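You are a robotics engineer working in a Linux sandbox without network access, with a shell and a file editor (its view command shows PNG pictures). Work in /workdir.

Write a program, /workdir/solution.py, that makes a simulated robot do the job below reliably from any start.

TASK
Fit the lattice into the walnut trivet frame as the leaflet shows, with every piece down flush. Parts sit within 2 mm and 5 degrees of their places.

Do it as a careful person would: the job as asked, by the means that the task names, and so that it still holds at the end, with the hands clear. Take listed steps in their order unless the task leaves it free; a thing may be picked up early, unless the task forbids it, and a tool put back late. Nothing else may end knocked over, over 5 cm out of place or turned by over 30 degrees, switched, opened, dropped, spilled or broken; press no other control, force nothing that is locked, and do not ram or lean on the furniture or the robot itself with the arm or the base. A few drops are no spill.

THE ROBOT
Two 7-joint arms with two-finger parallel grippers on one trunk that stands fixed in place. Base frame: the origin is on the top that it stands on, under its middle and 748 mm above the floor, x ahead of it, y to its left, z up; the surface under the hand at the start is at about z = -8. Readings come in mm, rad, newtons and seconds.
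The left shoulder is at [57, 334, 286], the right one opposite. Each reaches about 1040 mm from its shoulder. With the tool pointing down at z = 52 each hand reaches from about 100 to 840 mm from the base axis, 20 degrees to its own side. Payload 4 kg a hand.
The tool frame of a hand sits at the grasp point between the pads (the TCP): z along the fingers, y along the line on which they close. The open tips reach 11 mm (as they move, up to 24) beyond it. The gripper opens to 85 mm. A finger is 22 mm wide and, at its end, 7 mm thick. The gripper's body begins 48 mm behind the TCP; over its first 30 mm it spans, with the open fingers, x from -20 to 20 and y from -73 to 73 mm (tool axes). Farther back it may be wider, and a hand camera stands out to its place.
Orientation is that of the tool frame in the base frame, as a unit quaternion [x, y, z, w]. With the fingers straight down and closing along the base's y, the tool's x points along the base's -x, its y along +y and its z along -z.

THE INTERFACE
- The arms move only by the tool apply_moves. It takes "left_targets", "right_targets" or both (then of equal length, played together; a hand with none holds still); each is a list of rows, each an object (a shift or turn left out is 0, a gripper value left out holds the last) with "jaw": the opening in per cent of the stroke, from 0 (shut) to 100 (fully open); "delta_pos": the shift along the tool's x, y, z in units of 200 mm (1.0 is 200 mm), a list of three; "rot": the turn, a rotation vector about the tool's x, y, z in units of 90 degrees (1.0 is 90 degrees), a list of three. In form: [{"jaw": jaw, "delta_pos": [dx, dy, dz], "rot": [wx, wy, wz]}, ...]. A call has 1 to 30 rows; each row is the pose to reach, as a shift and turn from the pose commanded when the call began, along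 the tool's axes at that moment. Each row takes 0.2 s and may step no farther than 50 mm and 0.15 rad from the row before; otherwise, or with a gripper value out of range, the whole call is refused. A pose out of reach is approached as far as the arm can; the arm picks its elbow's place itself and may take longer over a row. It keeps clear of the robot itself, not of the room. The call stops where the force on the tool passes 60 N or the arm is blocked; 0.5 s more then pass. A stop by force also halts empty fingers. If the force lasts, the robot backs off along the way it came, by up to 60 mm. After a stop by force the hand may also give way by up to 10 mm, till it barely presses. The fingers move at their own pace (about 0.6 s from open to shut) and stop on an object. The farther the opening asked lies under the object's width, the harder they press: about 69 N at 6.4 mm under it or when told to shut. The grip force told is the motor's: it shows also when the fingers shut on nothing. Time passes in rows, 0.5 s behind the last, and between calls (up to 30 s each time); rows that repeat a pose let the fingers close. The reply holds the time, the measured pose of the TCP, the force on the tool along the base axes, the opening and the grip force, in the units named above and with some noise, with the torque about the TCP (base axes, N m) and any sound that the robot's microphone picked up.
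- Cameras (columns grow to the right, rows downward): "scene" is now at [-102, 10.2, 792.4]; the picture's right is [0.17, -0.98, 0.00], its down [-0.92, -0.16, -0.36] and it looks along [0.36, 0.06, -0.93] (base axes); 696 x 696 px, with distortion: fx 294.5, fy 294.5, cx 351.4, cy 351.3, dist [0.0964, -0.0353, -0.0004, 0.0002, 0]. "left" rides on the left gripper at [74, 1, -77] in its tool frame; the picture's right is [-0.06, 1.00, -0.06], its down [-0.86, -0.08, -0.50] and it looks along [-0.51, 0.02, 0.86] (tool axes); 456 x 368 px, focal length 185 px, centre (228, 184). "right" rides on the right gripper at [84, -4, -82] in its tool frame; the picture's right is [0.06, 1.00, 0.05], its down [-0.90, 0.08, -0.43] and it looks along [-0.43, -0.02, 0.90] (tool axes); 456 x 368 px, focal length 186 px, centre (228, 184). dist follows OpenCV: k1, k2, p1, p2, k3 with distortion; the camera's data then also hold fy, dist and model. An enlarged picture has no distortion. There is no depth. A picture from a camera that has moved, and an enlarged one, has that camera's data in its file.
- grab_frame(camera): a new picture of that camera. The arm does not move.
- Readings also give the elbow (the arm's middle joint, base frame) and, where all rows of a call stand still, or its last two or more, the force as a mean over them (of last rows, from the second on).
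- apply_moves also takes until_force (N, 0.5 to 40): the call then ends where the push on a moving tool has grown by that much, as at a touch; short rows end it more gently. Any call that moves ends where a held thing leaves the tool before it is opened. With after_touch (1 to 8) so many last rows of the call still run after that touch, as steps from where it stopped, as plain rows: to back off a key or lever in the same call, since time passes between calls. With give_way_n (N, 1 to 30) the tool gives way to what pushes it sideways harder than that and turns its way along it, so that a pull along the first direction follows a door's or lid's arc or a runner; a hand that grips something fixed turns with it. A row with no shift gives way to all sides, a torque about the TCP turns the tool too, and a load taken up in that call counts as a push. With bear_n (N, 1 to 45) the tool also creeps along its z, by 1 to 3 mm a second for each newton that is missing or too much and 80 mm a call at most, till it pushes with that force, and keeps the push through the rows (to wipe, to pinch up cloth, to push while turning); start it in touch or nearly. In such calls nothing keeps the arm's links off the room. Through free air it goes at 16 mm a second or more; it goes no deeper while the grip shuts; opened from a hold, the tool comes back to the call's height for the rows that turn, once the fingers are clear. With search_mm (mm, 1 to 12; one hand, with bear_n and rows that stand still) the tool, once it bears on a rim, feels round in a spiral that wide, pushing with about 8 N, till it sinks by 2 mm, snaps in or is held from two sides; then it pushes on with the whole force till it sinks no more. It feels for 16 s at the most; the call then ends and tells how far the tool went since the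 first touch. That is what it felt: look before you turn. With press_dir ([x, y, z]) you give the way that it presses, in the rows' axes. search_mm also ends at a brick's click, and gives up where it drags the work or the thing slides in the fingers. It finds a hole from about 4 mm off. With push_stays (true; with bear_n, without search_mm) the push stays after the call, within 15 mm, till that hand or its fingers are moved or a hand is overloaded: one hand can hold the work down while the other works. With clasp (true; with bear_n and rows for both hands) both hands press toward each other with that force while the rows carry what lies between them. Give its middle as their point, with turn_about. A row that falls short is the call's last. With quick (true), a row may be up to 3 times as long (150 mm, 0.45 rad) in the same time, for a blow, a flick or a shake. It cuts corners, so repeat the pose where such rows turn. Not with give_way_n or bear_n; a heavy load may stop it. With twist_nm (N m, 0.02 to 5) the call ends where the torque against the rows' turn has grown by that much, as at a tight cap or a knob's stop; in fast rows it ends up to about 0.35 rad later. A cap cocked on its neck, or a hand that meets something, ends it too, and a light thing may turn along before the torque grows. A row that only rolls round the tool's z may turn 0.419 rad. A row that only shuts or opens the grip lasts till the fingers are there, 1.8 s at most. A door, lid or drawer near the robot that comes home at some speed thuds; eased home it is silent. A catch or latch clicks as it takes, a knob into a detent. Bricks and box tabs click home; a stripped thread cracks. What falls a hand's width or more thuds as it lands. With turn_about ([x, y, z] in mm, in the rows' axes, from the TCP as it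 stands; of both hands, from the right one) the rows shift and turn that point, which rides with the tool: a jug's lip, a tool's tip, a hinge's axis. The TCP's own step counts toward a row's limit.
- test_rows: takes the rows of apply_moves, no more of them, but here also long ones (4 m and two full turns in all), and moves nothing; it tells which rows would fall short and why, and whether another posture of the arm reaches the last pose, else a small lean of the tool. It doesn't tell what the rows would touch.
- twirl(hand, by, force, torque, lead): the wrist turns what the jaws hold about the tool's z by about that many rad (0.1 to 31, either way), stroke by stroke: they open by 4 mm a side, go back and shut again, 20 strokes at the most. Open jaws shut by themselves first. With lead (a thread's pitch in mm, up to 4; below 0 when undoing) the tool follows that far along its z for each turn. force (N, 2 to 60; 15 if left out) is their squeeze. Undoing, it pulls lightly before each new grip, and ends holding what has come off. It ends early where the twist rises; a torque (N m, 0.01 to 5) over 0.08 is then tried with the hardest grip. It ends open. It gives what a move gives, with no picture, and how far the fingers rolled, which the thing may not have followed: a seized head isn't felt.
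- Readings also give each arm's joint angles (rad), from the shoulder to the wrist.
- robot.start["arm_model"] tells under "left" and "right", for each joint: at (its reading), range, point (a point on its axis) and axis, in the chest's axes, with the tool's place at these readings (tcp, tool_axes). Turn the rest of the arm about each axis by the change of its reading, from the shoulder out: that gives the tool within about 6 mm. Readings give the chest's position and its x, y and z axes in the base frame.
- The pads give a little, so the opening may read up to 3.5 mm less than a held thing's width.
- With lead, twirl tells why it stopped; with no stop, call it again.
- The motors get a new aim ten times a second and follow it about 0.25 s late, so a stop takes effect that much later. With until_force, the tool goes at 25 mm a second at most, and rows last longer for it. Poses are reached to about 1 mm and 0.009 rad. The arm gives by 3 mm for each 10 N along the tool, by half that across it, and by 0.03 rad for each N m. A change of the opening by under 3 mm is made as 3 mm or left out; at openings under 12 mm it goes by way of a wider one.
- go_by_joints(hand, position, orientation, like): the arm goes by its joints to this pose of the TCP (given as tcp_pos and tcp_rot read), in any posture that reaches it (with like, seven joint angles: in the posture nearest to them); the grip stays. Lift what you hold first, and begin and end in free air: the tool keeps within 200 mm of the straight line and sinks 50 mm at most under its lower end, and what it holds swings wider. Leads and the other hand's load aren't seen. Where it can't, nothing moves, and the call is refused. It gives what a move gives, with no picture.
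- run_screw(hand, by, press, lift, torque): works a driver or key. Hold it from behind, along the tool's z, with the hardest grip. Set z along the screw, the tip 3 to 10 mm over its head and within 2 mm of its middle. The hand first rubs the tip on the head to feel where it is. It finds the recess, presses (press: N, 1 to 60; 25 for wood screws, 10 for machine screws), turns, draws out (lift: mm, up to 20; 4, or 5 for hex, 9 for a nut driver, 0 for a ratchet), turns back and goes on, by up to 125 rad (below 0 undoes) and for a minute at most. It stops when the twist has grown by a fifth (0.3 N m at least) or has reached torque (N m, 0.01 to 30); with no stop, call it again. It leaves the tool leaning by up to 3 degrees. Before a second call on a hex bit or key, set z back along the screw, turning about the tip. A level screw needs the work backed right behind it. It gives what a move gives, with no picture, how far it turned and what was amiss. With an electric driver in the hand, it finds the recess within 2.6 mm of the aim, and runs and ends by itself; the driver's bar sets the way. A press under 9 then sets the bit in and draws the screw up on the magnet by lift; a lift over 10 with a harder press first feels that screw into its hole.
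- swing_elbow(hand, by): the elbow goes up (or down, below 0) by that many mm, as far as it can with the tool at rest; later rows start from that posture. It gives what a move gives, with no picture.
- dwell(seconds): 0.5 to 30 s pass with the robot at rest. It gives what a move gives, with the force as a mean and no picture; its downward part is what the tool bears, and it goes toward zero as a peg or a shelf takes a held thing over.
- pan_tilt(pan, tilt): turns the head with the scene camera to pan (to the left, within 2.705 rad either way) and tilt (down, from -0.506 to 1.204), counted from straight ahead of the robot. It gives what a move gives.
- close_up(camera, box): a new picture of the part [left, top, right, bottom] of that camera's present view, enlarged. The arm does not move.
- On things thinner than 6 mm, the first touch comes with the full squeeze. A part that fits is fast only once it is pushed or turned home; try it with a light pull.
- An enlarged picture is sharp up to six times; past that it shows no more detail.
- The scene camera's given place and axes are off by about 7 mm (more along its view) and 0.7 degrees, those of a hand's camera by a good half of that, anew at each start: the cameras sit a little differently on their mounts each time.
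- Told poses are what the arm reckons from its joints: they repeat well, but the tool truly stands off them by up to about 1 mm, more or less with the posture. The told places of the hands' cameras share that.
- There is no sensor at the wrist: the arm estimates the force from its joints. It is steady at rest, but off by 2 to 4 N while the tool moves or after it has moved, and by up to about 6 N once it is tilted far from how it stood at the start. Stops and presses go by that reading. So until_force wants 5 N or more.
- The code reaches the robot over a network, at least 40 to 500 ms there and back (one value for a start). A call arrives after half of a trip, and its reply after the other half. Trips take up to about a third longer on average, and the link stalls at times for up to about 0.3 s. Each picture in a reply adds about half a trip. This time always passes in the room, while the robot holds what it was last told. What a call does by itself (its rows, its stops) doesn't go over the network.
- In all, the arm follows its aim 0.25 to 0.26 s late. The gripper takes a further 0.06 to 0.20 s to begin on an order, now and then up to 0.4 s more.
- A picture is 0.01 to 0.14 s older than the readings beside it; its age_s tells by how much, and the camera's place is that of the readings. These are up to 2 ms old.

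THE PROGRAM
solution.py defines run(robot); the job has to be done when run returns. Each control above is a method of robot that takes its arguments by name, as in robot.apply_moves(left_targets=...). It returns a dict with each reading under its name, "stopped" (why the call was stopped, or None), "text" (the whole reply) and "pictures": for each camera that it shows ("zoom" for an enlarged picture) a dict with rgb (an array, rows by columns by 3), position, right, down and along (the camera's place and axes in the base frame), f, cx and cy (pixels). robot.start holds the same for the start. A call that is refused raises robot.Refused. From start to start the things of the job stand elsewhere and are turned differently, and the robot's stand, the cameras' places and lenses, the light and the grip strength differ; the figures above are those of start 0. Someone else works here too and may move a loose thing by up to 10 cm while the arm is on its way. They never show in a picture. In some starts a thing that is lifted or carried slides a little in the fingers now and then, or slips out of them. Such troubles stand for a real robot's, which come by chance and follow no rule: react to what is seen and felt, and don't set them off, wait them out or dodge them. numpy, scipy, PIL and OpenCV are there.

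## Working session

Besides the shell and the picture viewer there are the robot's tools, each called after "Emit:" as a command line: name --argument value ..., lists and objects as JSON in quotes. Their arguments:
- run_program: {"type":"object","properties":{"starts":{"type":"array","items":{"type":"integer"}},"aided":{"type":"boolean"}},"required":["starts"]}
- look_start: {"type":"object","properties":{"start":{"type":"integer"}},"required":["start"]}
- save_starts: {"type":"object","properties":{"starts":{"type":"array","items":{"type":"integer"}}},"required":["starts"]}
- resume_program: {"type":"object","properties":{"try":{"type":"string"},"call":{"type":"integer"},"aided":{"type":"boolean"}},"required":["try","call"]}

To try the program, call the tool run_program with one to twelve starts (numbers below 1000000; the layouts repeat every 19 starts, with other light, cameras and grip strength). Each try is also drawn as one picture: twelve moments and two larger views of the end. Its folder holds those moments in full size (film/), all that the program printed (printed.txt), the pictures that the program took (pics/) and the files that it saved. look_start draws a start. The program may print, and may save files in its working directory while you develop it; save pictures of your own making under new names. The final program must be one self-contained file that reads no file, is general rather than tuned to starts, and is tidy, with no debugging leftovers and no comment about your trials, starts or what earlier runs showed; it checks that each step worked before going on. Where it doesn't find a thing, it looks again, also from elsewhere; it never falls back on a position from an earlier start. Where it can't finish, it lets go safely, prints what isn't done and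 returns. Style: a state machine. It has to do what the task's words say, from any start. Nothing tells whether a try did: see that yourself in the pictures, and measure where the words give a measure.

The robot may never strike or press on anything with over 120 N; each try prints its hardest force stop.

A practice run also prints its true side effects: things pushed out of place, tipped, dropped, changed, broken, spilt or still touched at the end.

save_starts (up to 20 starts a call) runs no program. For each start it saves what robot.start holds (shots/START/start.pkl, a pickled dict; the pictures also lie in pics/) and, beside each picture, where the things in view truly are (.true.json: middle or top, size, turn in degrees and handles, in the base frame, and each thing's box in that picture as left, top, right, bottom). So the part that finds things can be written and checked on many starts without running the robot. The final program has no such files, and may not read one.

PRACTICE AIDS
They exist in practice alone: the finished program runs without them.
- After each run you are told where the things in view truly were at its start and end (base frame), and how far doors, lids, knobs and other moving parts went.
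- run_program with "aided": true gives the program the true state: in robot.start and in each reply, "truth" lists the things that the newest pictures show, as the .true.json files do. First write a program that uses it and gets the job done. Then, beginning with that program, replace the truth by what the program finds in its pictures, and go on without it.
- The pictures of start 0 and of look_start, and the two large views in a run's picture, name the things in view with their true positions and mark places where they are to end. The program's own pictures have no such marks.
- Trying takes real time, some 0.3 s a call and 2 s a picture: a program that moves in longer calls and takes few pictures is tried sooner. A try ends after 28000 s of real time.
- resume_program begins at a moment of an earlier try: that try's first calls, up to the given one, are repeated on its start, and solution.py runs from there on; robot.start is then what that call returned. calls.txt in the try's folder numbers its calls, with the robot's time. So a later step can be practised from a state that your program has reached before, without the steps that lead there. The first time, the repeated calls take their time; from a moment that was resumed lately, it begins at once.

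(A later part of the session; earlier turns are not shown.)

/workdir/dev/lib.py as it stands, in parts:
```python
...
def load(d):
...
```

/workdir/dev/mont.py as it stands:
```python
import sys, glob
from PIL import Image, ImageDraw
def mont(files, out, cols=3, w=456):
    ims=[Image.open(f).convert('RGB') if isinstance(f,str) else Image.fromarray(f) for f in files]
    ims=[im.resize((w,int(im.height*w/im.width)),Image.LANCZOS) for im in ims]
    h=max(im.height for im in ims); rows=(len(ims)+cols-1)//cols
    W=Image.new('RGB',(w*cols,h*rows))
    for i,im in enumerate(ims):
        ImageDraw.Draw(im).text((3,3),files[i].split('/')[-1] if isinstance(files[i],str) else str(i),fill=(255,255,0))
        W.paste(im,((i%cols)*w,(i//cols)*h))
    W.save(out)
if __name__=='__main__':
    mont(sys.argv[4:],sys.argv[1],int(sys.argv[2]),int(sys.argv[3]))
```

```bash
cd /workdir && cat src/30_survey.py dev/lib.py dev/t6.py dev/t1.py dev/basic.py
```

```text
# ---------------------------------------------------------------- what lies on the table

class Tints:
    """A coarse copy of a view in terms of redness, yellowness and lightness, and what lies behind each pixel."""

    TABLE, HOLDER, JIG, FRAME, HIDDEN = range(5)

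    def __init__(self, view, jig):
        k = min(1.0, np.linalg.norm(jig.centre - view.pose[:3, 3]) / view.f / 1.2)
        rgb = cv2.resize(view.rgb, None, fx=k, fy=k, interpolation=cv2.INTER_AREA)
        self.view = replace(view, rgb=rgb, f=view.f * k, centre=(view.centre + 0.5) * k - 0.5)
        r, g, b = np.log(cv2.GaussianBlur(np.float32(rgb), (0, 0), 0.7) + 4).transpose(2, 0, 1)
        self.values = np.stack([r - g, g - b, r])
        self.label([(jig, self.JIG)])
        rows, columns = np.mgrid[:rgb.shape[0]:4, :rgb.shape[1]:4]
        spots = self.view.on_level(np.stack([columns, rows], -1), 0.0)
        near = (self.labels[::4, ::4] == self.TABLE) & (np.abs(spots - jig.centre + 100 * EX) < (280, 650, 99)).all(-1)
        samples = self.values[:, ::4, ::4][:, near] if near.any() else self.values.reshape(3, -1)
        self.table = np.median(samples[:, samples[0] <= np.percentile(samples[0], 60)], axis=1)
        self.green = self.values[0] < 0.55 * self.table[0]

    def label(self, bodies):
        self.labels = np.zeros(self.values.shape[1:], np.uint8)
        for body, label in [*bodies, *((blocker, self.HIDDEN) for blocker in self.view.blockers)]:
            body.paint(self.view, self.labels, label)
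        self.labels = cv2.dilate(self.labels, np.ones((3, 3), np.uint8))

    def relative_to(self, label, default):
        chosen = self.labels == label
        usual = np.median(self.values[:, chosen], axis=1) if chosen.sum() > 300 else np.float32(default)
        return self.values - usual[:, None, None]

    def vote(self, mask):
        """1 where the mask holds, -1 where it doesn't, 0 where the table can't be seen."""
        return np.where(self.labels == self.TABLE, np.where(mask, 1, -1), 0).astype(np.float32)

    def dark_grey(self):
        red, yellow, light = self.values
        return ~self.green & (red + yellow < 0.3) & (light < self.table[2] + 0.3)

    def wood(self):
        """Evidence (-1 to 1) that a pixel shows a loose part."""
        red, yellow, _ = self.relative_to(self.HOLDER, (0.02, 0.04, 0))
        light = self.values[2] - self.table[2]
        warm = np.exp(light) * (1 - np.exp(-red - yellow)) > 0.2
        evidence = np.where(~self.green & (red > -0.07) & (warm | (light > 0.45)), 1, -1).astype(np.float32)
        for label, against in ((self.JIG, -0.3), (self.FRAME, -0.8)):
            red, yellow, light = self.relative_to(label, (0.15, 0.25, 4.7))
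            odd = np.sqrt((red / 0.04) ** 2 + (yellow / 0.07) ** 2 + (np.maximum(light, 0) / 0.17) ** 2)
            foreign = ((odd > 3) & (light > -0.3) & ~self.green) | (red > 0.3)
            foreign = cv2.morphologyEx(np.uint8(foreign), cv2.MORPH_OPEN, np.ones((3, 3), np.uint8)) > 0
            chosen = self.labels == label
            evidence[chosen] = np.where(foreign, 0.8, np.where(odd < 2, against, 0))[chosen]
        evidence[self.labels == self.HIDDEN] = 0
        return evidence


def leaflet_shape(width):
    """A leaning board; its origin is the middle of its lower edge."""
    return Shape([np.concatenate([block(0.5, (0, 0.458), (0,)), block(0.5, (0.365, 0.375), (0.632,))]) * width], 12.0)


def notch_score(fit):
    """How well the pictures bear out the edges of the part's notches."""
    half = fit.body.shape.half
    middle = half[0] * Kit.PITCH / 2 / Kit.STRIP if fit.body.kind == "strip" else 0.0
    return sum((outline.support() - 0.4)[np.abs(np.abs(outline.points[:, 0]) - middle) < 1.7 * half[1]].sum()
               for outline in fit.outlines)


PART_DOUBT = spread(5, (8, 5, 5))


def fit_part(part, views, others, rolls=(0, 90), reach=4.0):
    """The best fit of a part near the given pose, whichever way it is rolled about its length."""
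    def attempt(body, *reaches):
        return Fit(body, views, PART_DOUBT, others).align(reaches[0], 3).refine(*reaches[1:])

    best = max((attempt(part.at(part.pose @ turn(np.radians(roll) * EX)), reach, 2.5, 1.5, 1.0) for roll in rolls),
               key=Fit.support)
    flips = (0.0,) if part.kind == "cherry" else (0.0, np.pi)
    return max((Fit(best.body.at(best.body.pose @ turn(flip * EX)), views, PART_DOUBT, others).refine(1.5, 1.0, 0.7)
                for flip in flips), key=notch_score)


class Scene:
    """What is known of the table and the things on it."""

    def __init__(self, kit, frame_pose):
        self.kit = kit
        self.jig, self.frame = Body(kit.jig, frame_pose, "jig"), Body(kit.frame, frame_pose, "frame")
        self.plan = Plan(2.5)
        self.table_area = self.leaflet = None
        self.holders, self.loose, self.fitted = [], [], []

    @property
    def table_z(self):
        return self.jig.centre[2] - self.kit.rim_height

    def fixtures(self):
        return [self.jig, *self.holders, ARM_FEET] + ([self.leaflet] if self.leaflet else [])

    def things(self, without=None):
        return [thing for thing in (*self.fixtures(), *self.loose, *self.fitted) if thing is not without]

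    def around(self, body, without=None):
        return [thing for thing in self.things(without or body)
                if thing.distance(body.centre) < body.shape.half.max() + 60]

    def votes(self, tints, images, height):
        return sum(self.plan.warp(t.view, image, self.table_z + height) for t, image in zip(tints, images))

    def label(self, tints, hidden=()):
        bodies = [(holder, Tints.HOLDER) for holder in self.holders] + [(self.jig, Tints.JIG), (self.frame, Tints.FRAME)]
        hidden = [ARM_FEET, *hidden] + ([self.leaflet] if self.leaflet else [])
        for tint in tints:
            tint.label(bodies + [(body, Tints.HIDDEN) for body in hidden])

    def survey(self, views):
        tints = [Tints(view, self.jig) for view in views]
        if self.table_area is None:
            self.find_table(tints)
        self.find_leaflet(views, tints)
        self.find_holders(views, tints)
        self.loose = self.find_parts(views, self.fitted, tints)

    def find_table(self, tints):
        green = np.uint8(self.votes(tints, [t.vote(t.green) for t in tints], 0) > 0.5)
        green = cv2.morphologyEx(green, cv2.MORPH_OPEN, np.ones((9, 9), np.uint8))
        _, labels, stats, _ = cv2.connectedComponentsWithStats(cv2.dilate(green, np.ones((41, 41), np.uint8)))
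        green[labels != 1 + stats[1:, cv2.CC_STAT_AREA].argmax()] = 0
        self.table_area = cv2.fillConvexPoly(np.zeros_like(green), cv2.convexHull(cv2.findNonZero(green)), 1)

    def find_leaflet(self, views, tints):
        if self.leaflet and Fit(self.leaflet, views, FIXED).refine(1.5).support() > 0.3:
            return
        paper = [t.vote(~t.green & ~(t.dark_grey() & (t.values[0] < 0.12))) for t in tints]
        image = np.clip(self.votes(tints, paper, 0), -1, 1) * self.table_area
        found = []
        for width in range(370, 471, 20):
            def pattern(x, y):
                inside = (abs(x) < width / 2) & (y > 0)
                return np.where(inside, 1, -1) * (abs(x) < width / 2 + 25) * (abs(y) < 25)
            padded = cv2.copyMakeBorder(image, 0, 0, 0, 120, cv2.BORDER_CONSTANT)
            found.append((*self.plan.match(padded, pattern, 262, np.radians(np.arange(-130, -49, 2.5)), cv2.TM_CCORR), width))
        _, place, yaw, width = max(found, key=lambda item: item[0])
        start = Body(leaflet_shape(width), pose((*place, self.table_z)) @ turn(yaw * EZ), "leaflet")
        fit = Fit(start, views, spread((10, 10, 1), (0.1, 0.1, 3)), scale_doubt=0.04).refine(10, 8, 5, 3, 2)
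        self.leaflet = Body(leaflet_shape(width * fit.scale), fit.body.pose, "leaflet")

    def find_holders(self, views, tints):
        self.holders = []
        doubt = spread((5, 5, 0.5), (0.1, 0.1, 3))
        shapes = list(self.kit.holders)
        while shapes:
            self.label(tints)
            image = np.clip(self.votes(tints, [t.vote(t.dark_grey()) for t in tints], 9), -1, 1)
            image[self.table_area == 0] = -1
            fits = []
            for shape in shapes:
                def pattern(x, y):
                    outside = np.maximum(abs(x) - shape.half[0], abs(y) - shape.half[1])
                    return np.where(outside < 0, 1, -1) * (outside < 12)
                _, place, yaw = self.plan.match(image, pattern, 175, np.radians(np.arange(0, 180, 3)), cv2.TM_CCORR)
                for extra in (0, np.pi / 2):
                    start = Body(shape, pose((*place, self.table_z)) @ turn((yaw + extra) * EZ), "holder")
                    fits.append(Fit(start, views, doubt, [self.jig]).align(8, 4).refine(3, 2, 1))
            best = max(fits, key=Fit.support)
            if best.support() < 0.3:
                break
            self.holders.append(best.body)
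            shapes.remove(best.body.shape)

    def find_parts(self, views, known, tints=None, area=None):
        """The parts that the views show, apart from the known ones."""
        tints = tints or [Tints(view, self.jig) for view in views]
        self.label(tints, known)
        evidence = [tint.wood() for tint in tints]
        redness = [tint.relative_to(Tints.HOLDER, (0.02, 0, 0))[0] for tint in tints]
        heights = np.arange(3.0, 52.0, 6.0)
        unsearched, parts, best = self.table_area * (1 if area is None else area), [], None
        for _ in range(45):
            if best is None:
                soft = [cv2.GaussianBlur(image, (0, 0), 1.6) for image in evidence]
                stack = np.array([self.votes(tints, soft, height) for height in heights])
                best = cv2.GaussianBlur(np.maximum(stack.max(0), 0), (0, 0), 2.0)
            _, score, _, cell = cv2.minMaxLoc(best * unsearched)
            if score < 0.3:
                break
            cv2.circle(unsearched, cell, 6, 0, -1)
            seed = np.append(self.plan.place(*cell), self.table_z + heights[stack[:, cell[1], cell[0]].argmax()])
            part = self.part_at(seed, views, tints, soft, redness, [*known, *parts])
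            if part:
                parts.append(part)
                best = None
                for tint, image in zip(tints, evidence):
                    Body(Shape([part.corners(1.5)]), np.eye(4)).paint(tint.view, image, -0.1)
        return parts

    def part_at(self, seed, views, tints, soft, redness, known):
        """Lays a bar of a part's length through the seed, then fits the part that has its colour."""
        def sample(images, points):
            return np.array([cv2.remap(image, np.float32(t.view.project(points)[0]), None, cv2.INTER_LINEAR)
                             for t, image in zip(tints, images)])

        def line(bars, half):
            yaw, pitch = bars[:, 3], bars[:, 4]
            along = np.stack([np.cos(yaw) * np.cos(pitch), np.sin(yaw) * np.cos(pitch), -np.sin(pitch)], 1)
            return bars[:, None, :3] + np.linspace(2 - half, half - 2, int(half / 2))[:, None] * along[:, None]

        def lay(half):
            bars = np.c_[seed + random.normal(0, (2, 2, 4), (2000, 3)), random.uniform(0, np.pi, 2000),
                         random.normal(0, 6 / half, 2000) * random.integers(0, 2, 2000)]
            bars[:, :3] = line(bars, half)[np.arange(2000), random.integers(0, int(half / 2), 2000)]
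            for noise in (3.0, 2.0, 1.5, 1.0, 0.6, 0.0):
                points = line(bars, half)
                score = sample(soft, points).sum(0).mean(1) - 0.5 * np.abs(bars[:, 4]) - 0.003 * bars[:, 2]
                score -= np.maximum(self.table_z + 2 - points[..., 2].min(1), 0)
                bars = np.tile(bars[np.argsort(-score)[:12]], (40, 1))
                bars[12:] += noise * random.normal(0, (1, 1, 1, 1.5 / half, 1.5 / half), (468, 5))
            return bars[:1]

        def colour(bar, half):
            points = line(bar, half)
            wood = sample(soft, points) > 0.4
            red = np.median(sample(redness, points)[wood]) if wood.any() else 0.0
            return ("strip", "cherry", "red")[int(red > 0.125) + int(red > 0.45)], wood.any(0).mean()

        random = np.random.default_rng(0)
        half = self.kit.parts["red"].half[0]
        kind, cover = colour(bar := lay(half), half)
        if kind == "strip":
            half = self.kit.parts[kind].half[0]
            cover = colour(bar := lay(half), half)[1]
        if cover < 0.3:
            return None
        x, y, z, yaw, pitch = bar[0]
        guess = Body(self.kit.parts[kind], pose((x, y, z)) @ turn(yaw * EZ) @ turn(pitch * EY), kind)
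        others = [thing for thing in (*self.fixtures(), *known) if thing.distance(guess.centre) < half + 60]
        fits = [fit_part(guess, views, others)]
        if fits[0].support() < 0.72:
            fits += [fit_part(guess, views, others, (-45, 0, 45, 90), 7.0), fit_part(fits[0].body, views, others)]
        fit = max(fits, key=Fit.support)
        spine = apply(fit.body.pose, np.outer(np.linspace(-0.9, 0.9, 9) * half, EX))
        buried = np.mean([thing.distance(spine) < -1 for thing in others], axis=1).max() if others else 0.0
        sunk = fit.body.corners()[:, 2].min() < self.table_z - 5
        fit.body.note = (fit.supports(), cover, buried, sunk)
        self.tried.append(fit.body)
        return fit.body if fit.support() > 0.55 and buried < 0.3 and not sunk else None
import glob, pickle, time, sys, os, json
for _f in sorted(glob.glob('/workdir/src/*.py')):
    exec(compile(open(_f).read(), _f, 'exec'))
np.set_printoptions(precision=2, suppress=True, linewidth=170)
sys.path.insert(0,'/workdir/dev')
from mont import mont
def load(d):
    D=pickle.load(open(d+'/data.pkl','rb')); V={}
    for v in D['views']:
        V[v['tag']]=View(v['camera'],v['told'],v['told'].copy(),v['f'],v['centre'],np.ascontiguousarray(cv2.imread(f"{d}/v_{v['tag']}.png")[...,::-1]))
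        V[v['tag']].r=v['r']
    T=[]
    for t in D['truth']:
        if not any(u['name']==t['name'] and np.linalg.norm(np.subtract(u['centre'],t['centre']))<8 for u in T): T.append(t)
    return V,T,D['start']
def overlay(view,bodies,others=(),box=None,k=1):
    im=view.rgb.copy(); lo=np.zeros(2)
    if box is not None:
        px=view.project(box)[0]; lo=np.clip(px.min(0),0,np.array(im.shape[1::-1])-20).astype(int); hi=np.maximum(px.max(0).astype(int),lo+20); im=im[lo[1]:hi[1],lo[0]:hi[0]]
    im=cv2.resize(im,None,fx=k,fy=k,interpolation=cv2.INTER_CUBIC)
    for b in bodies:
        o=Outline(view,b,[x for x in others if x is not b])
        if len(o.points)==0: continue
        o.place(b.pose)
        for p,a in zip(o.pixels,o.along):
            p=(p-lo+.5)*k-.5
            cv2.line(im,tuple(np.int32((p-1.5*a)*16).tolist()),tuple(np.int32((p+1.5*a)*16).tolist()),(0,255,255),1,cv2.LINE_AA,4)
    return im
def yaw_of(T): return np.degrees(np.arctan2(T[1,0],T[0,0]))
DIRS=sorted(glob.glob('/workdir/runs/008_*'),key=lambda d:int(d.split('start')[-1]))
def loadcal(d):
    V,T,S=load(d); c=pickle.load(open('/workdir/dev/cal.pkl','rb'))[d]
    for k in V: V[k].pose=c['views'][k]
    return V,T,S,Kit(c['s']),c['pose']
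KIND={'long lattice strip':'strip','cherry corner brace':'cherry','red notched brace':'red'}
def add_blockers(V,S):
    K={h:Kinematics(S,h) for h in HANDS}
    for v in V.values():
        v.blockers=[MAST]+[b for h in HANDS for b in arm_bulk(K[h],v.r[h+'_joint angles'],v.r[h+'_gripper_width'])]
def perr(p,kind,P):
    best=None
    for sym in [np.eye(4),turn(np.pi*EZ)]+([turn(np.pi*EX),turn(np.pi*EY)] if kind=='cherry' else []):
        g=gap(p.pose@sym,P)
        if best is None or g[1]<best[1]: best=g
    return best
from lib import *
GT=pickle.load(open('gt.pkl','rb')); ims=[]
for d in DIRS:
    V,T,S,kit,FP=loadcal(d); add_blockers(V,S); vs=list(V.values())[:3]
    t0=time.time(); sc=Scene(kit,FP); sc.tried=[]; sc.survey(vs)
    lf=[t for t in T if 'leaflet' in t['name']][0]; L=sc.leaflet; w=2*L.shape.half[0]
    print(d[-7:],'t %.1f'%(time.time()-t0),'parts',len(sc.loose),'tried',len(sc.tried),'leaf',L.corners().mean(0)-lf['centre'],'%.0f %.1f'%(w-lf['size'][0],yaw_of(L.pose)-lf['yaw']),'%.2f'%Fit(L,vs,FIXED).refine(1.5).support(),'hold',[round(min(np.linalg.norm(h.centre[:2]-t['centre'][:2]) for t in T)) for h in sc.holders], 'minsup %.2f'%min(np.mean(p.note[0]) for p in sc.loose),'maxrej %.2f'%max([0]+[np.mean(p.note[0]) for p in sc.tried if p not in sc.loose]))
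    used=set()
    for k,P in GT[d]:
        c=min(sc.loose,key=lambda p:np.linalg.norm(p.centre-P[:3,3])); e=perr(c,k,P); used.add(c)
        if c.kind!=k or e[0]>1.5 or e[1]>6: print('   BAD',k,P[:3,3],c.kind,np.array(e),c.note)
    for p in sc.loose:
        if p not in used: print('   EXTRA',p.kind,p.centre,p.note)
    uu,vv=np.meshgrid(np.linspace(-.5,.5,720),np.linspace(.42,0,230))
    pts=apply(L.pose,np.stack([uu*w,vv*.365*w,vv*.632*w],-1))
    ims.append(cv2.remap(vs[0].rgb,np.float32(vs[0].project(pts)[0]),None,cv2.INTER_LINEAR))
mont(ims,'/workdir/pics/m.png',3,520)
from lib import *
CAL={}
for d in DIRS:
    V,T,S=load(d); t0=time.time()
    P,s=find_frame(V['scene'])
    kit=Kit(s); vs=list(V.values())
    b=Body(kit.jig,P)
    for n in (1,3,7):
        reg=[register(v,b,18) for v in vs[:n]]
        fit=Fit(b,vs[:n],spread((15,15,6),(0.01,0.01,5)),mount_doubt=spread(5,0.6),scale_doubt=0.05,view_doubt=spread(.5,.06))
        fit.follow([r[1] for r in reg]).refine(1.5,1,.7)
        s*=fit.scale; kit=Kit(s); b=Body(kit.jig,fit.body.pose)
    tr=[t for t in T if 'frame' in t['name']][0]
    print(d[-7:],'%.3f'%s,'%.1f'%(208*s),tr['size'][0],fit.body.centre-tr['centre']-[0,0,12*s],'%.1f'%(yaw_of(fit.body.pose)-tr['yaw']),np.array([r[0] for r in reg]).min().round(2),np.array(fit.supports()),'t %.1f'%(time.time()-t0))
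    CAL[d]=dict(s=s,pose=fit.body.pose,views={k:v.pose for k,v in zip(V,fit.views)})
    if d==DIRS[0]:
        pl=Plan(.4); im=pl.warp(fit.views[0],fit.views[0].rgb,b.centre[2]-20*s); ims=[]
        for t in T:
            if 'holder' in t['name']:
                c=(np.array(t['centre'][:2])-pl.LOW)/.4
                M=cv2.getRotationMatrix2D(tuple(c),t['yaw'],1/s); M[:,2]+=300-c
                ims.append(cv2.warpAffine(im,M,(600,600)))
        mont(ims,'/workdir/pics/m.png',2,600)
pickle.dump(CAL,open('/workdir/dev/cal.pkl','wb'))
print(fit.x[7:].reshape(-1,6)*[1,1,1,57,57,57])
import pickle, time, numpy as np
from scipy.spatial.transform import Rotation as Rot
np.set_printoptions(precision=2, suppress=True, linewidth=160)
def down(yaw):
    return Rot.from_euler('z', yaw).as_matrix() @ np.diag([-1., 1., -1.])
class B:
    def __init__(s, robot):
        s.robot = robot; s.r = robot.start; s.log=[]
    def pose(s, h):
        return np.array(s.r[h+'_tcp_pos'], float), Rot.from_quat(s.r[h+'_tcp_rot']).as_matrix()
    def move(s, h, p=None, R=None, jaw=None, step=40., hold=0, **kw):
        while True:
            p0, R0 = s.pose(h)
            p1 = p0 if p is None else np.array(p, float); R1 = R0 if R is None else R
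            d = R0.T @ (p1-p0); w = Rot.from_matrix(R0.T @ R1).as_rotvec()
            n = max(1, int(np.ceil(max(np.linalg.norm(d)/step, np.linalg.norm(w)/0.13))))
            rows = [dict(delta_pos=list(d*min(1,(i+1)/n)/200), rot=list(w*min(1,(i+1)/n)/(np.pi/2))) for i in range(n+hold)][:30]
            if jaw is not None:
                for r in rows: r['jaw'] = jaw/0.85
            t=time.time()
            s.r = s.robot.apply_moves(**{h+'_targets': rows}, **kw)
            q,Q = s.pose(h)
            print('move',h,p1,'err',q-p1,np.degrees(Rot.from_matrix(Q@R1.T).as_rotvec()),'F',s.r[h+'_ft_force'],'w',s.r[h+'_gripper_width'],s.r[h+'_gripper_force'],s.r['stopped'],'t',s.r['clock'],'real %.1f'%(time.time()-t), len(rows))
            if n <= 30 or s.r['stopped']: return s.r
    def zoom(s, cam, box, tag=''):
        t=time.time()
        r = s.robot.close_up(camera=cam, box=[float(b) for b in box])
        pic = r['pictures']['zoom']
        s.log.append(dict(cam=cam,tag=tag,pic=pic,r={k:v for k,v in s.r.items() if k not in('pictures',)},truth=r.get('truth')))
        print('zoom',cam,tag,pic['rgb'].shape,pic['f'],'real %.1f'%(time.time()-t))
        return pic
    def grab(s, cam, tag=''):
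        t=time.time()
        r = s.robot.grab_frame(camera=cam)
        pic = r['pictures'][cam]
        s.log.append(dict(cam=cam,tag=tag,pic=pic,r={k:v for k,v in s.r.items() if k not in('pictures',)},truth=r.get('truth')))
        print('grab',cam,tag,list(r.keys()),'real %.1f'%(time.time()-t))
        return pic
    def cam(s, h):
        st=s.robot.start; pic=st['pictures'][h]
        p0=np.array(st[h+'_tcp_pos']); R0=Rot.from_quat(st[h+'_tcp_rot']).as_matrix()
        C=np.array([pic['right'],pic['down'],pic['along']]).T
        p,R=s.pose(h)
        return p+R@R0.T@(pic['position']-p0), R@R0.T@C, pic
    def zoom_at(s,h,P,rad,tag=''):
        c,C,pic=s.cam(h)
        v=C.T@(np.array(P)-c); u=pic['f']*v[:2]/v[2]+[pic['cx'],pic['cy']]; k=pic['f']*rad/v[2]
        return s.zoom(h,[max(0,u[0]-k),max(0,u[1]-k),min(456,u[0]+k),min(368,u[1]+k)],tag)
    def save(s):
        pickle.dump(dict(log=s.log,start=s.robot.start),open('log.pkl','wb'))
```

View /workdir/start0/pics/000_scene.png

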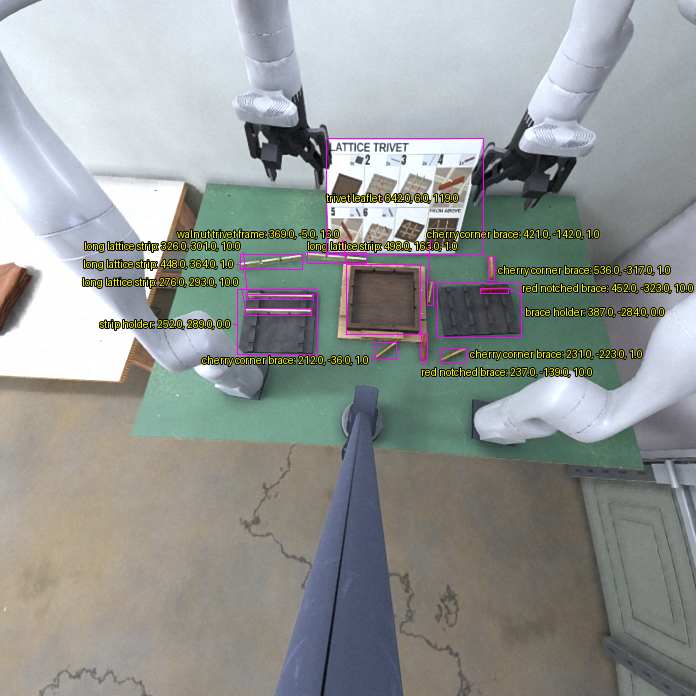

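View /workdir/runs/008_start8/v_scene.png

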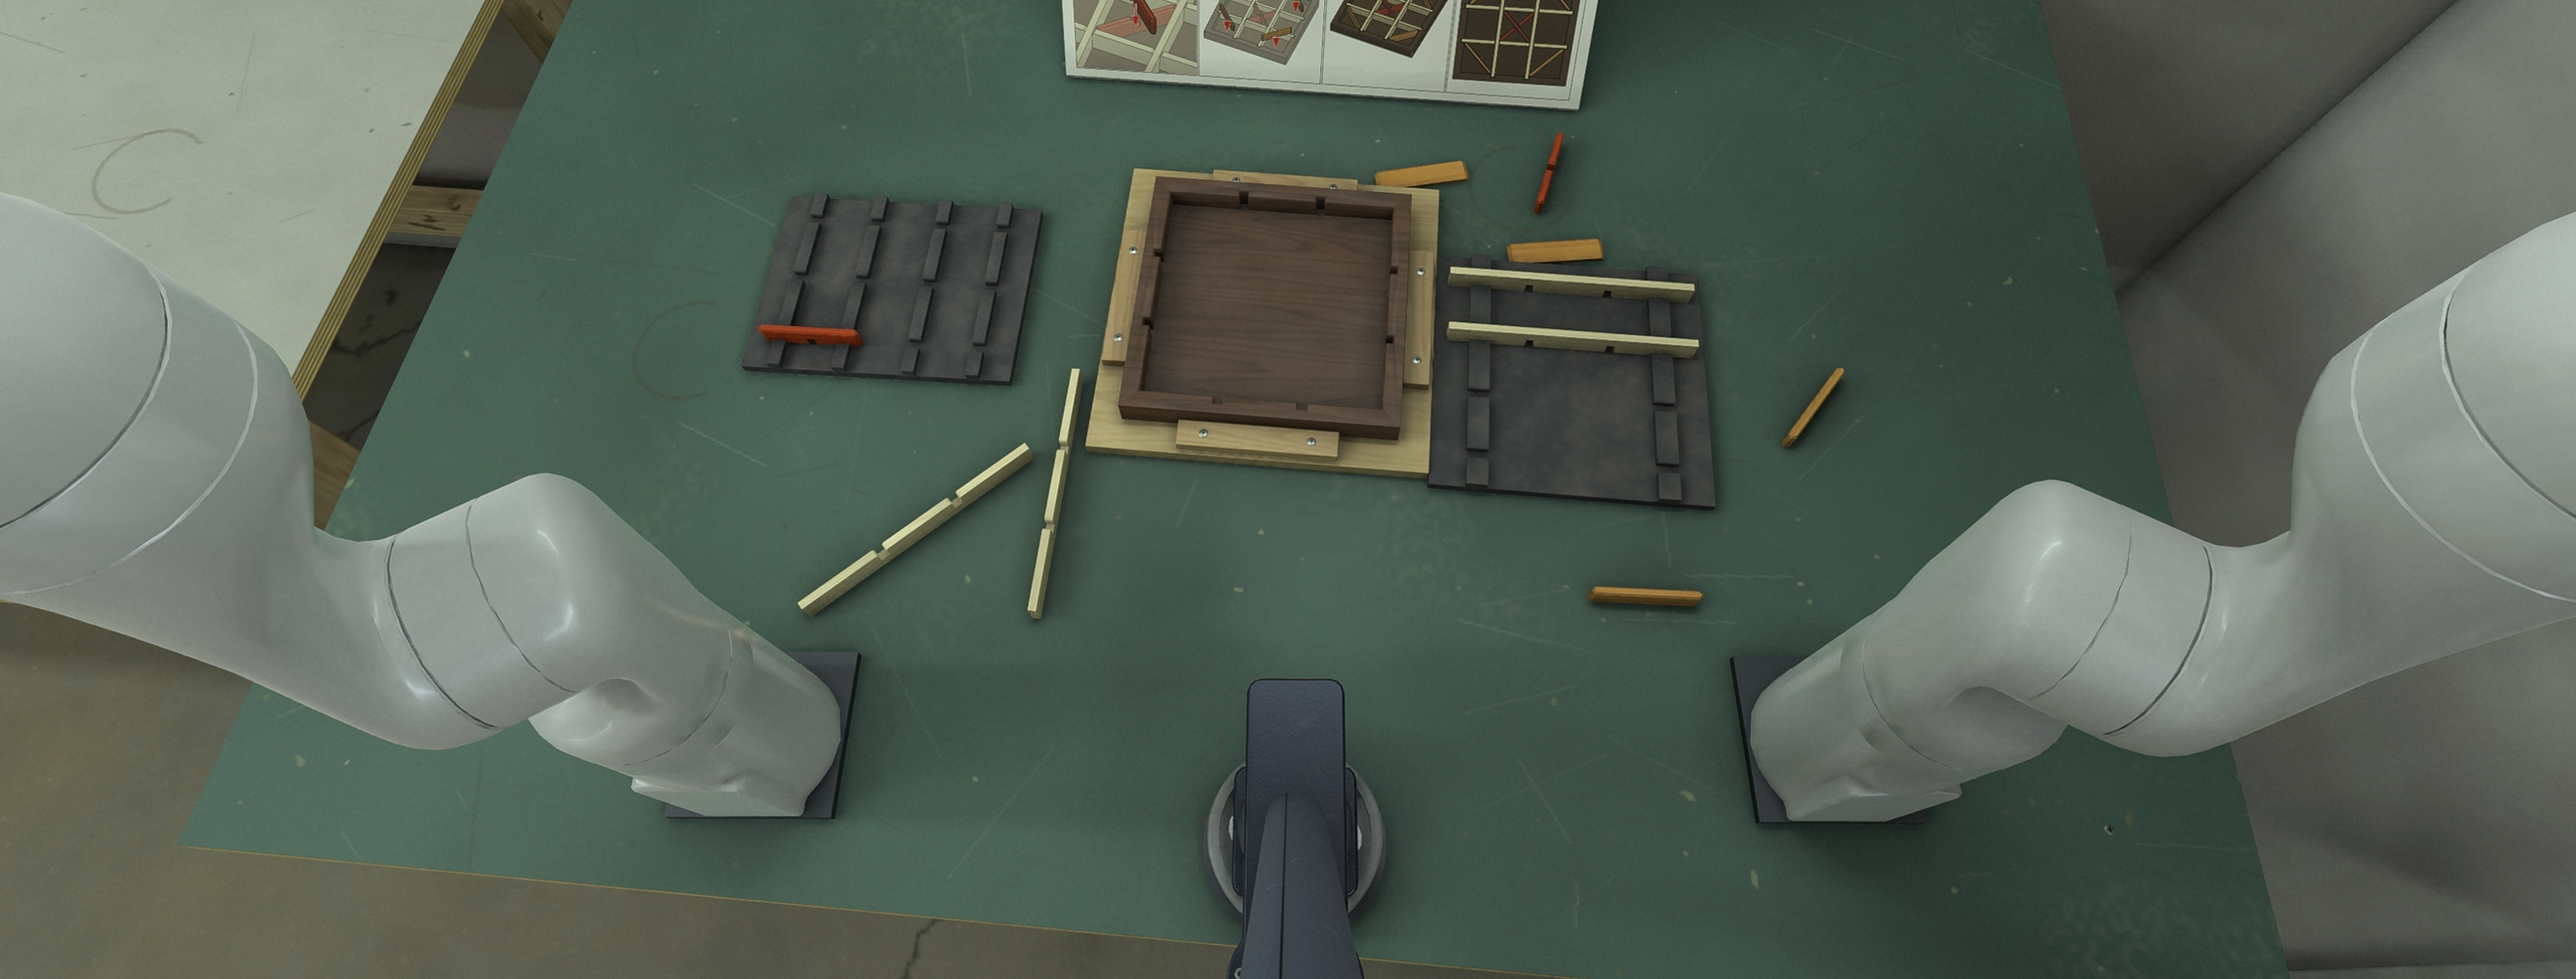

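```bash
cd /workdir && cat dev/collect.py && cat solution.py | tail -60 && python3 -c "
import pickle
D=pickle.load(open('runs/008_start8/data.pkl','rb'))
for t in D['start']['truth']: print(t)
print({k:v for k,v in D['start'].items() if k not in ('pictures','truth')})
"
```

```text
def run(robot):
    b=B(robot); out=open('o.txt','w'); views=[]; truth={(t['name'],tuple(t['centre'])):t for t in robot.start['truth']}
    K={h:Kinematics(robot.start,h) for h in HANDS}
    C={n:Camera(robot,n) for n in ('scene','left','right')}
    def gj(h,T,roll=0):
        q,ok=K[h].postures(T[None],roll)
        try:
            b.r=robot.go_by_joints(hand=h,position=T[:3,3].tolist(),orientation=Rotation.from_matrix(T[:3,:3]).as_quat().tolist(),like=q[0].tolist())
        except robot.Refused as e:
            print(h,T[:3,3],ok,q[0],'REFUSED',e); return False
        return True
    def look(n,pts,grain,tag):
        r=robot.grab_frame(camera=n)
        told=Camera.pose_of(r['pictures'][n])
        for t in r['truth']: truth[(t['name'],tuple(t['centre']))]=t
        v=C[n].look(told,pts,grain)
        views.append(dict(tag=tag,camera=n,told=v.told,f=v.f,centre=v.centre,r={k:x for k,x in b.r.items() if k not in('pictures','truth','text')},truth=r['truth']))
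        cv2.imwrite('v_%s.png'%tag,v.rgb[...,::-1])
    def rect(x0,x1,y0,y1,z=0): return np.array([[x,y,z] for x in (x0,(x0+x1)/2,x1) for y in (y0,(y0+y1)/2,y1)],float)
    b.r=robot.pan_tilt(pan=0,tilt=1.1)
    for h in HANDS:
        q7=b.r[h+'_joint angles'][6]; d=-q7*SIDE[h]; n=int(abs(d)/.4)+1
        b.r=robot.apply_moves(**{h+'_targets':[dict(rot=[0,0,d*(i+1)/n/(np.pi/2)]) for i in range(n)]})
        gj(h,tool_down([300,SIDE[h]*520,420],np.pi+SIDE[h]*0.67))
    look('scene',rect(-80,680,-750,750),0.65,'scene')
    for h in HANDS: gj(h,tool_down([420,SIDE[h]*270,430],np.pi))
    for h in HANDS: look(h,rect(-80,680,SIDE[h]*750,-SIDE[h]*250),0.65,'survey_'+h)
    fr=[t for t in truth.values() if 'frame' in t['name']][-1]; c=np.array(fr['centre'])
    for h in HANDS: gj(h,tool_down([300,SIDE[h]*520,420],np.pi+SIDE[h]*0.67))
    for h in HANDS:
        for i,yaw in enumerate((np.pi/2,-np.pi/2)):
            T=tool_down([c[0],c[1],170],yaw*SIDE[h])@pose([-35,0,0])
            if gj(h,T): look(h,rect(c[0]-150,c[0]+150,c[1]-150,c[1]+150,10),0.35,'frame_%s%d'%(h,i))
        gj(h,tool_down([300,SIDE[h]*520,420],np.pi+SIDE[h]*0.67))
    pickle.dump(dict(views=views,truth=list(truth.values()),start=robot.start),open('data.pkl','wb'))
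    def __init__(s, robot):
        s.robot = robot; s.r = robot.start; s.log=[]
    def pose(s, h):
        return np.array(s.r[h+'_tcp_pos'], float), Rot.from_quat(s.r[h+'_tcp_rot']).as_matrix()
    def move(s, h, p=None, R=None, jaw=None, step=40., hold=0, **kw):
        while True:
            p0, R0 = s.pose(h)
            p1 = p0 if p is None else np.array(p, float); R1 = R0 if R is None else R
            d = R0.T @ (p1-p0); w = Rot.from_matrix(R0.T @ R1).as_rotvec()
            n = max(1, int(np.ceil(max(np.linalg.norm(d)/step, np.linalg.norm(w)/0.13))))
            rows = [dict(delta_pos=list(d*min(1,(i+1)/n)/200), rot=list(w*min(1,(i+1)/n)/(np.pi/2))) for i in range(n+hold)][:30]
            if jaw is not None:
                for r in rows: r['jaw'] = jaw/0.85
            t=time.time()
            s.r = s.robot.apply_moves(**{h+'_targets': rows}, **kw)
            q,Q = s.pose(h)
            print('move',h,p1,'err',q-p1,np.degrees(Rot.from_matrix(Q@R1.T).as_rotvec()),'F',s.r[h+'_ft_force'],'w',s.r[h+'_gripper_width'],s.r[h+'_gripper_force'],s.r['stopped'],'t',s.r['clock'],'real %.1f'%(time.time()-t), len(rows))
            if n <= 30 or s.r['stopped']: return s.r
    def zoom(s, cam, box, tag=''):
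        t=time.time()
        r = s.robot.close_up(camera=cam, box=[float(b) for b in box])
        pic = r['pictures']['zoom']
        s.log.append(dict(cam=cam,tag=tag,pic=pic,r={k:v for k,v in s.r.items() if k not in('pictures',)},truth=r.get('truth')))
        print('zoom',cam,tag,pic['rgb'].shape,pic['f'],'real %.1f'%(time.time()-t))
        return pic
    def grab(s, cam, tag=''):
        t=time.time()
        r = s.robot.grab_frame(camera=cam)
        pic = r['pictures'][cam]
        s.log.append(dict(cam=cam,tag=tag,pic=pic,r={k:v for k,v in s.r.items() if k not in('pictures',)},truth=r.get('truth')))
        print('grab',cam,tag,list(r.keys()),'real %.1f'%(time.time()-t))
        return pic
    def cam(s, h):
        st=s.robot.start; pic=st['pictures'][h]
        p0=np.array(st[h+'_tcp_pos']); R0=Rot.from_quat(st[h+'_tcp_rot']).as_matrix()
        C=np.array([pic['right'],pic['down'],pic['along']]).T
        p,R=s.pose(h)
        return p+R@R0.T@(pic['position']-p0), R@R0.T@C, pic
    def zoom_at(s,h,P,rad,tag=''):
        c,C,pic=s.cam(h)
        v=C.T@(np.array(P)-c); u=pic['f']*v[:2]/v[2]+[pic['cx'],pic['cy']]; k=pic['f']*rad/v[2]
        return s.zoom(h,[max(0,u[0]-k),max(0,u[1]-k),min(456,u[0]+k),min(368,u[1]+k)],tag)
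    def save(s):
        pickle.dump(dict(log=s.log,start=s.robot.start),open('log.pkl','wb'))
def run(robot):
    b=B(robot)
    K={h:Kinematics(robot.start,h) for h in HANDS}
    def gj(h,T,roll=0):
        q,ok=K[h].postures(T[None],roll)
        b.r=robot.go_by_joints(hand=h,position=T[:3,3].tolist(),orientation=Rotation.from_matrix(T[:3,:3]).as_quat().tolist(),like=q[0].tolist())
    gj('left',tool_down([330,120,150],0))
    b.move('left',jaw=20,hold=3)
    gj('right',tool_down([300,-200,230],np.radians(110))@turn(-0.95*EY))
    b.grab('right')
    b.zoom_at('right',[330,120,290],190)
    gj('left',tool_down([330,120,150],-np.pi/2))
    b.zoom_at('right',[330,120,290],190)
    b.zoom_at('right',[0,0,200],250)
    b.save()
    import sys; sys.stdout.write('\n'*3000)
{'name': 'long lattice strip', 'centre': [199.0, 254.0, 2.0], 'size': [178.0, 6.0, 18.0], 'yaw': 130.0, 'tilt': 0, 'foot_top_z': [-7.0, 11.0]}
{'name': 'long lattice strip', 'centre': [228.0, 164.0, 2.0], 'size': [178.0, 6.0, 18.0], 'yaw': 176.0, 'tilt': 0, 'foot_top_z': [-7.0, 11.0]}
{'name': 'long lattice strip', 'centre': [342.0, -198.0, 10.0], 'size': [178.0, 6.0, 18.0], 'yaw': 85.0, 'tilt': 180, 'foot_top_z': [1.0, 19.0]}
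{'name': 'long lattice strip', 'centre': [388.0, -202.0, 10.0], 'size': [178.0, 6.0, 18.0], 'yaw': 85.0, 'tilt': 180, 'foot_top_z': [1.0, 19.0]}
{'name': 'cherry corner brace', 'centre': [426.0, -198.0, -4.0], 'size': [73.0, 6.0, 18.0], 'yaw': 94.0, 'tilt': 90, 'foot_top_z': [-7.0, -2.0]}
{'name': 'cherry corner brace', 'centre': [293.0, -367.0, 2.0], 'size': [73.0, 6.0, 18.0], 'yaw': 140.0, 'tilt': 0, 'foot_top_z': [-7.0, 11.0]}
{'name': 'cherry corner brace', 'centre': [497.0, -99.0, -4.0], 'size': [73.0, 6.0, 18.0], 'yaw': 100.0, 'tilt': 90, 'foot_top_z': [-7.0, -2.0]}
{'name': 'cherry corner brace', 'centre': [154.0, -230.0, 2.0], 'size': [73.0, 6.0, 18.0], 'yaw': -93.0, 'tilt': 0, 'foot_top_z': [-7.0, 11.0]}
{'name': 'red notched brace', 'centre': [496.0, -198.0, 2.0], 'size': [73.0, 6.0, 18.0], 'yaw': 161.0, 'tilt': 0, 'foot_top_z': [-7.0, 11.0]}
{'name': 'red notched brace', 'centre': [343.0, 350.0, 10.0], 'size': [73.0, 6.0, 18.0], 'yaw': -93.0, 'tilt': 180, 'foot_top_z': [1.0, 19.0]}
{'name': 'trivet leaflet', 'centre': [676.0, -27.0, 126.0], 'size': [420.0, 193.0, 265.0], 'yaw': -95.0, 'tilt': 0, 'foot_top_z': [-7.0, 258.0]}
{'name': 'strip holder', 'centre': [318.0, -197.0, 0.0], 'size': [196.0, 187.0, 15.0], 'yaw': -95.0, 'tilt': 0, 'foot_top_z': [-7.0, 8.0]}
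{'name': 'walnut trivet frame', 'centre': [369.0, 18.0, 15.0], 'size': [194.0, 194.0, 22.0], 'yaw': -95.0, 'tilt': 0, 'foot_top_z': [4.0, 26.0]}
{'name': 'brace holder', 'centre': [392.0, 299.0, 0.0], 'size': [196.0, 150.0, 15.0], 'yaw': 87.0, 'tilt': 0, 'foot_top_z': [-7.0, 8.0]}
{'stopped': None, 'text': 'clock: 0.0\nleft_tcp_pos: [536.4, 85.3, 344.2]\nleft_tcp_rot: [0.0, 1.0, 0.0, 0.0]\nleft_ft_force: [0.0, 0.0, 0.0]\nleft_wrist_torque: [0.0, 0.0, 0.0]\nleft_gripper_width: 85.1\nleft_gripper_force: 0.2\nleft_joint angles: [0.265, 0.593, -0.44, 0.972, 0.241, 1.621, 2.515]\nleft_elbow: [286.0, 275.1, 636.1]\nright_tcp_pos: [438.6, -322.3, 271.6]\nright_tcp_rot: [0.0, 1.0, 0.001, 0.002]\nright_ft_force: [0.0, 0.0, 0.0]\nright_wrist_torque: [0.0, 0.0, 0.0]\nright_gripper_width: 85.1\nright_gripper_force: 0.2\nright_joint angles: [-0.894, 0.712, -1.588, 1.719, 0.717, 1.466, 2.354]\nright_elbow: [220.0, -547.9, 608.9]\nchest position: [0.1, 0.0, 285.8]\nchest axes: [[1.0, 0.0, 0.0], [0.0, 1.0, 0.0], [0.0, 0.0, 1.0]]\nhead pan, tilt: [-0.129, 0.953]', 'clock': 0.0, 'left_tcp_pos': [536.4, 85.3, 344.2], 'left_tcp_rot': [0.0, 1.0, 0.0, 0.0], 'left_ft_force': [0.0, 0.0, 0.0], 'left_wrist_torque': [0.0, 0.0, 0.0], 'left_gripper_width': 85.1, 'left_gripper_force': 0.2, 'left_joint angles': [0.265, 0.593, -0.44, 0.972, 0.241, 1.621, 2.515], 'left_elbow': [286.0, 275.1, 636.1], 'right_tcp_pos': [438.6, -322.3, 271.6], 'right_tcp_rot': [0.0, 1.0, 0.001, 0.002], 'right_ft_force': [0.0, 0.0, 0.0], 'right_wrist_torque': [0.0, 0.0, 0.0], 'right_gripper_width': 85.1, 'right_gripper_force': 0.2, 'right_joint angles': [-0.894, 0.712, -1.588, 1.719, 0.717, 1.466, 2.354], 'right_elbow': [220.0, -547.9, 608.9], 'chest position': [0.1, 0.0, 285.8], 'chest axes': [[1.0, 0.0, 0.0], [0.0, 1.0, 0.0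], [0.0, 0.0, 1.0]], 'head pan, tilt': [-0.129, 0.953], 'arm_model': {'left': {'at': [0.26616, 0.59254, -0.44035, 0.97215, 0.24086, 1.62124, 2.51519], 'range': [[-3.05433, 3.05433], [-2.19911, 2.19911], [-3.05433, 3.05433], [0.03491, 2.53073], [-3.05433, 3.05433], [-2.04204, 2.04204], [-3.05433, 3.05433]], 'point': [[60.0, 330.0, -128.3], [61.4, 335.2, 0.0], [176.5, 310.4, 174.5], [286.1, 274.6, 350.6], [451.1, 147.6, 362.5], [536.7, 85.4, 367.8], [536.6, 85.3, 200.4]], 'axis': [[0.0, 0.0, -1.0], [0.263, 0.9648, 0.0], [0.5389, -0.1469, 0.8295], [0.579, 0.7798, -0.238], [0.8092, -0.5854, 0.0501], [0.5862, 0.8102, 0.0002], [-0.0001, 0.0003, -1.0]], 'slides': [False, False, False, False, False, False, False], 'tcp': [536.6, 85.4, 58.3], 'tool_axes': [[-1.0, -0.0001, 0.0001], [-0.0001, 1.0, 0.0003], [-0.0001, 0.0003, -1.0]]}, 'right': {'at': [-0.89431, 0.71192, -1.58773, 1.71863, 0.71785, 1.46625, 2.35532], 'range': [[-3.05433, 3.05433], [-2.19911, 2.19911], [-3.05433, 3.05433], [0.03491, 2.53073], [-3.05433, 3.05433], [-2.04204, 2.04204], [-3.05433, 3.05433]], 'point': [[60.0, -330.0, -128.3], [55.8, -333.4, 0.0], [136.9, -444.5, 159.3], [219.8, -548.0, 322.8], [363.2, -397.5, 306.0], [437.5, -322.8, 295.3], [438.1, -322.4, 127.9]], 'axis': [[0.0, 0.0, 1.0], [0.7798, 0.6261, 0.0], [-0.409, 0.5094, -0.7572], [-0.4872, 0.5797, 0.6531], [-0.7029, -0.7041, 0.1006], [-0.7078, 0.7064, -0.0016], [-0.0039, -0.0016, 1.0]], 'slides': [False, False, False, False, False, False, False], 'tcp': [438.6, -322.2, -14.2], 'tool_axes': [[-1.0, -0.0001, -0.0039], [-0.0001, 1.0, 0.0016], [0.0039, 0.0016, -1.0]]}}}
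```

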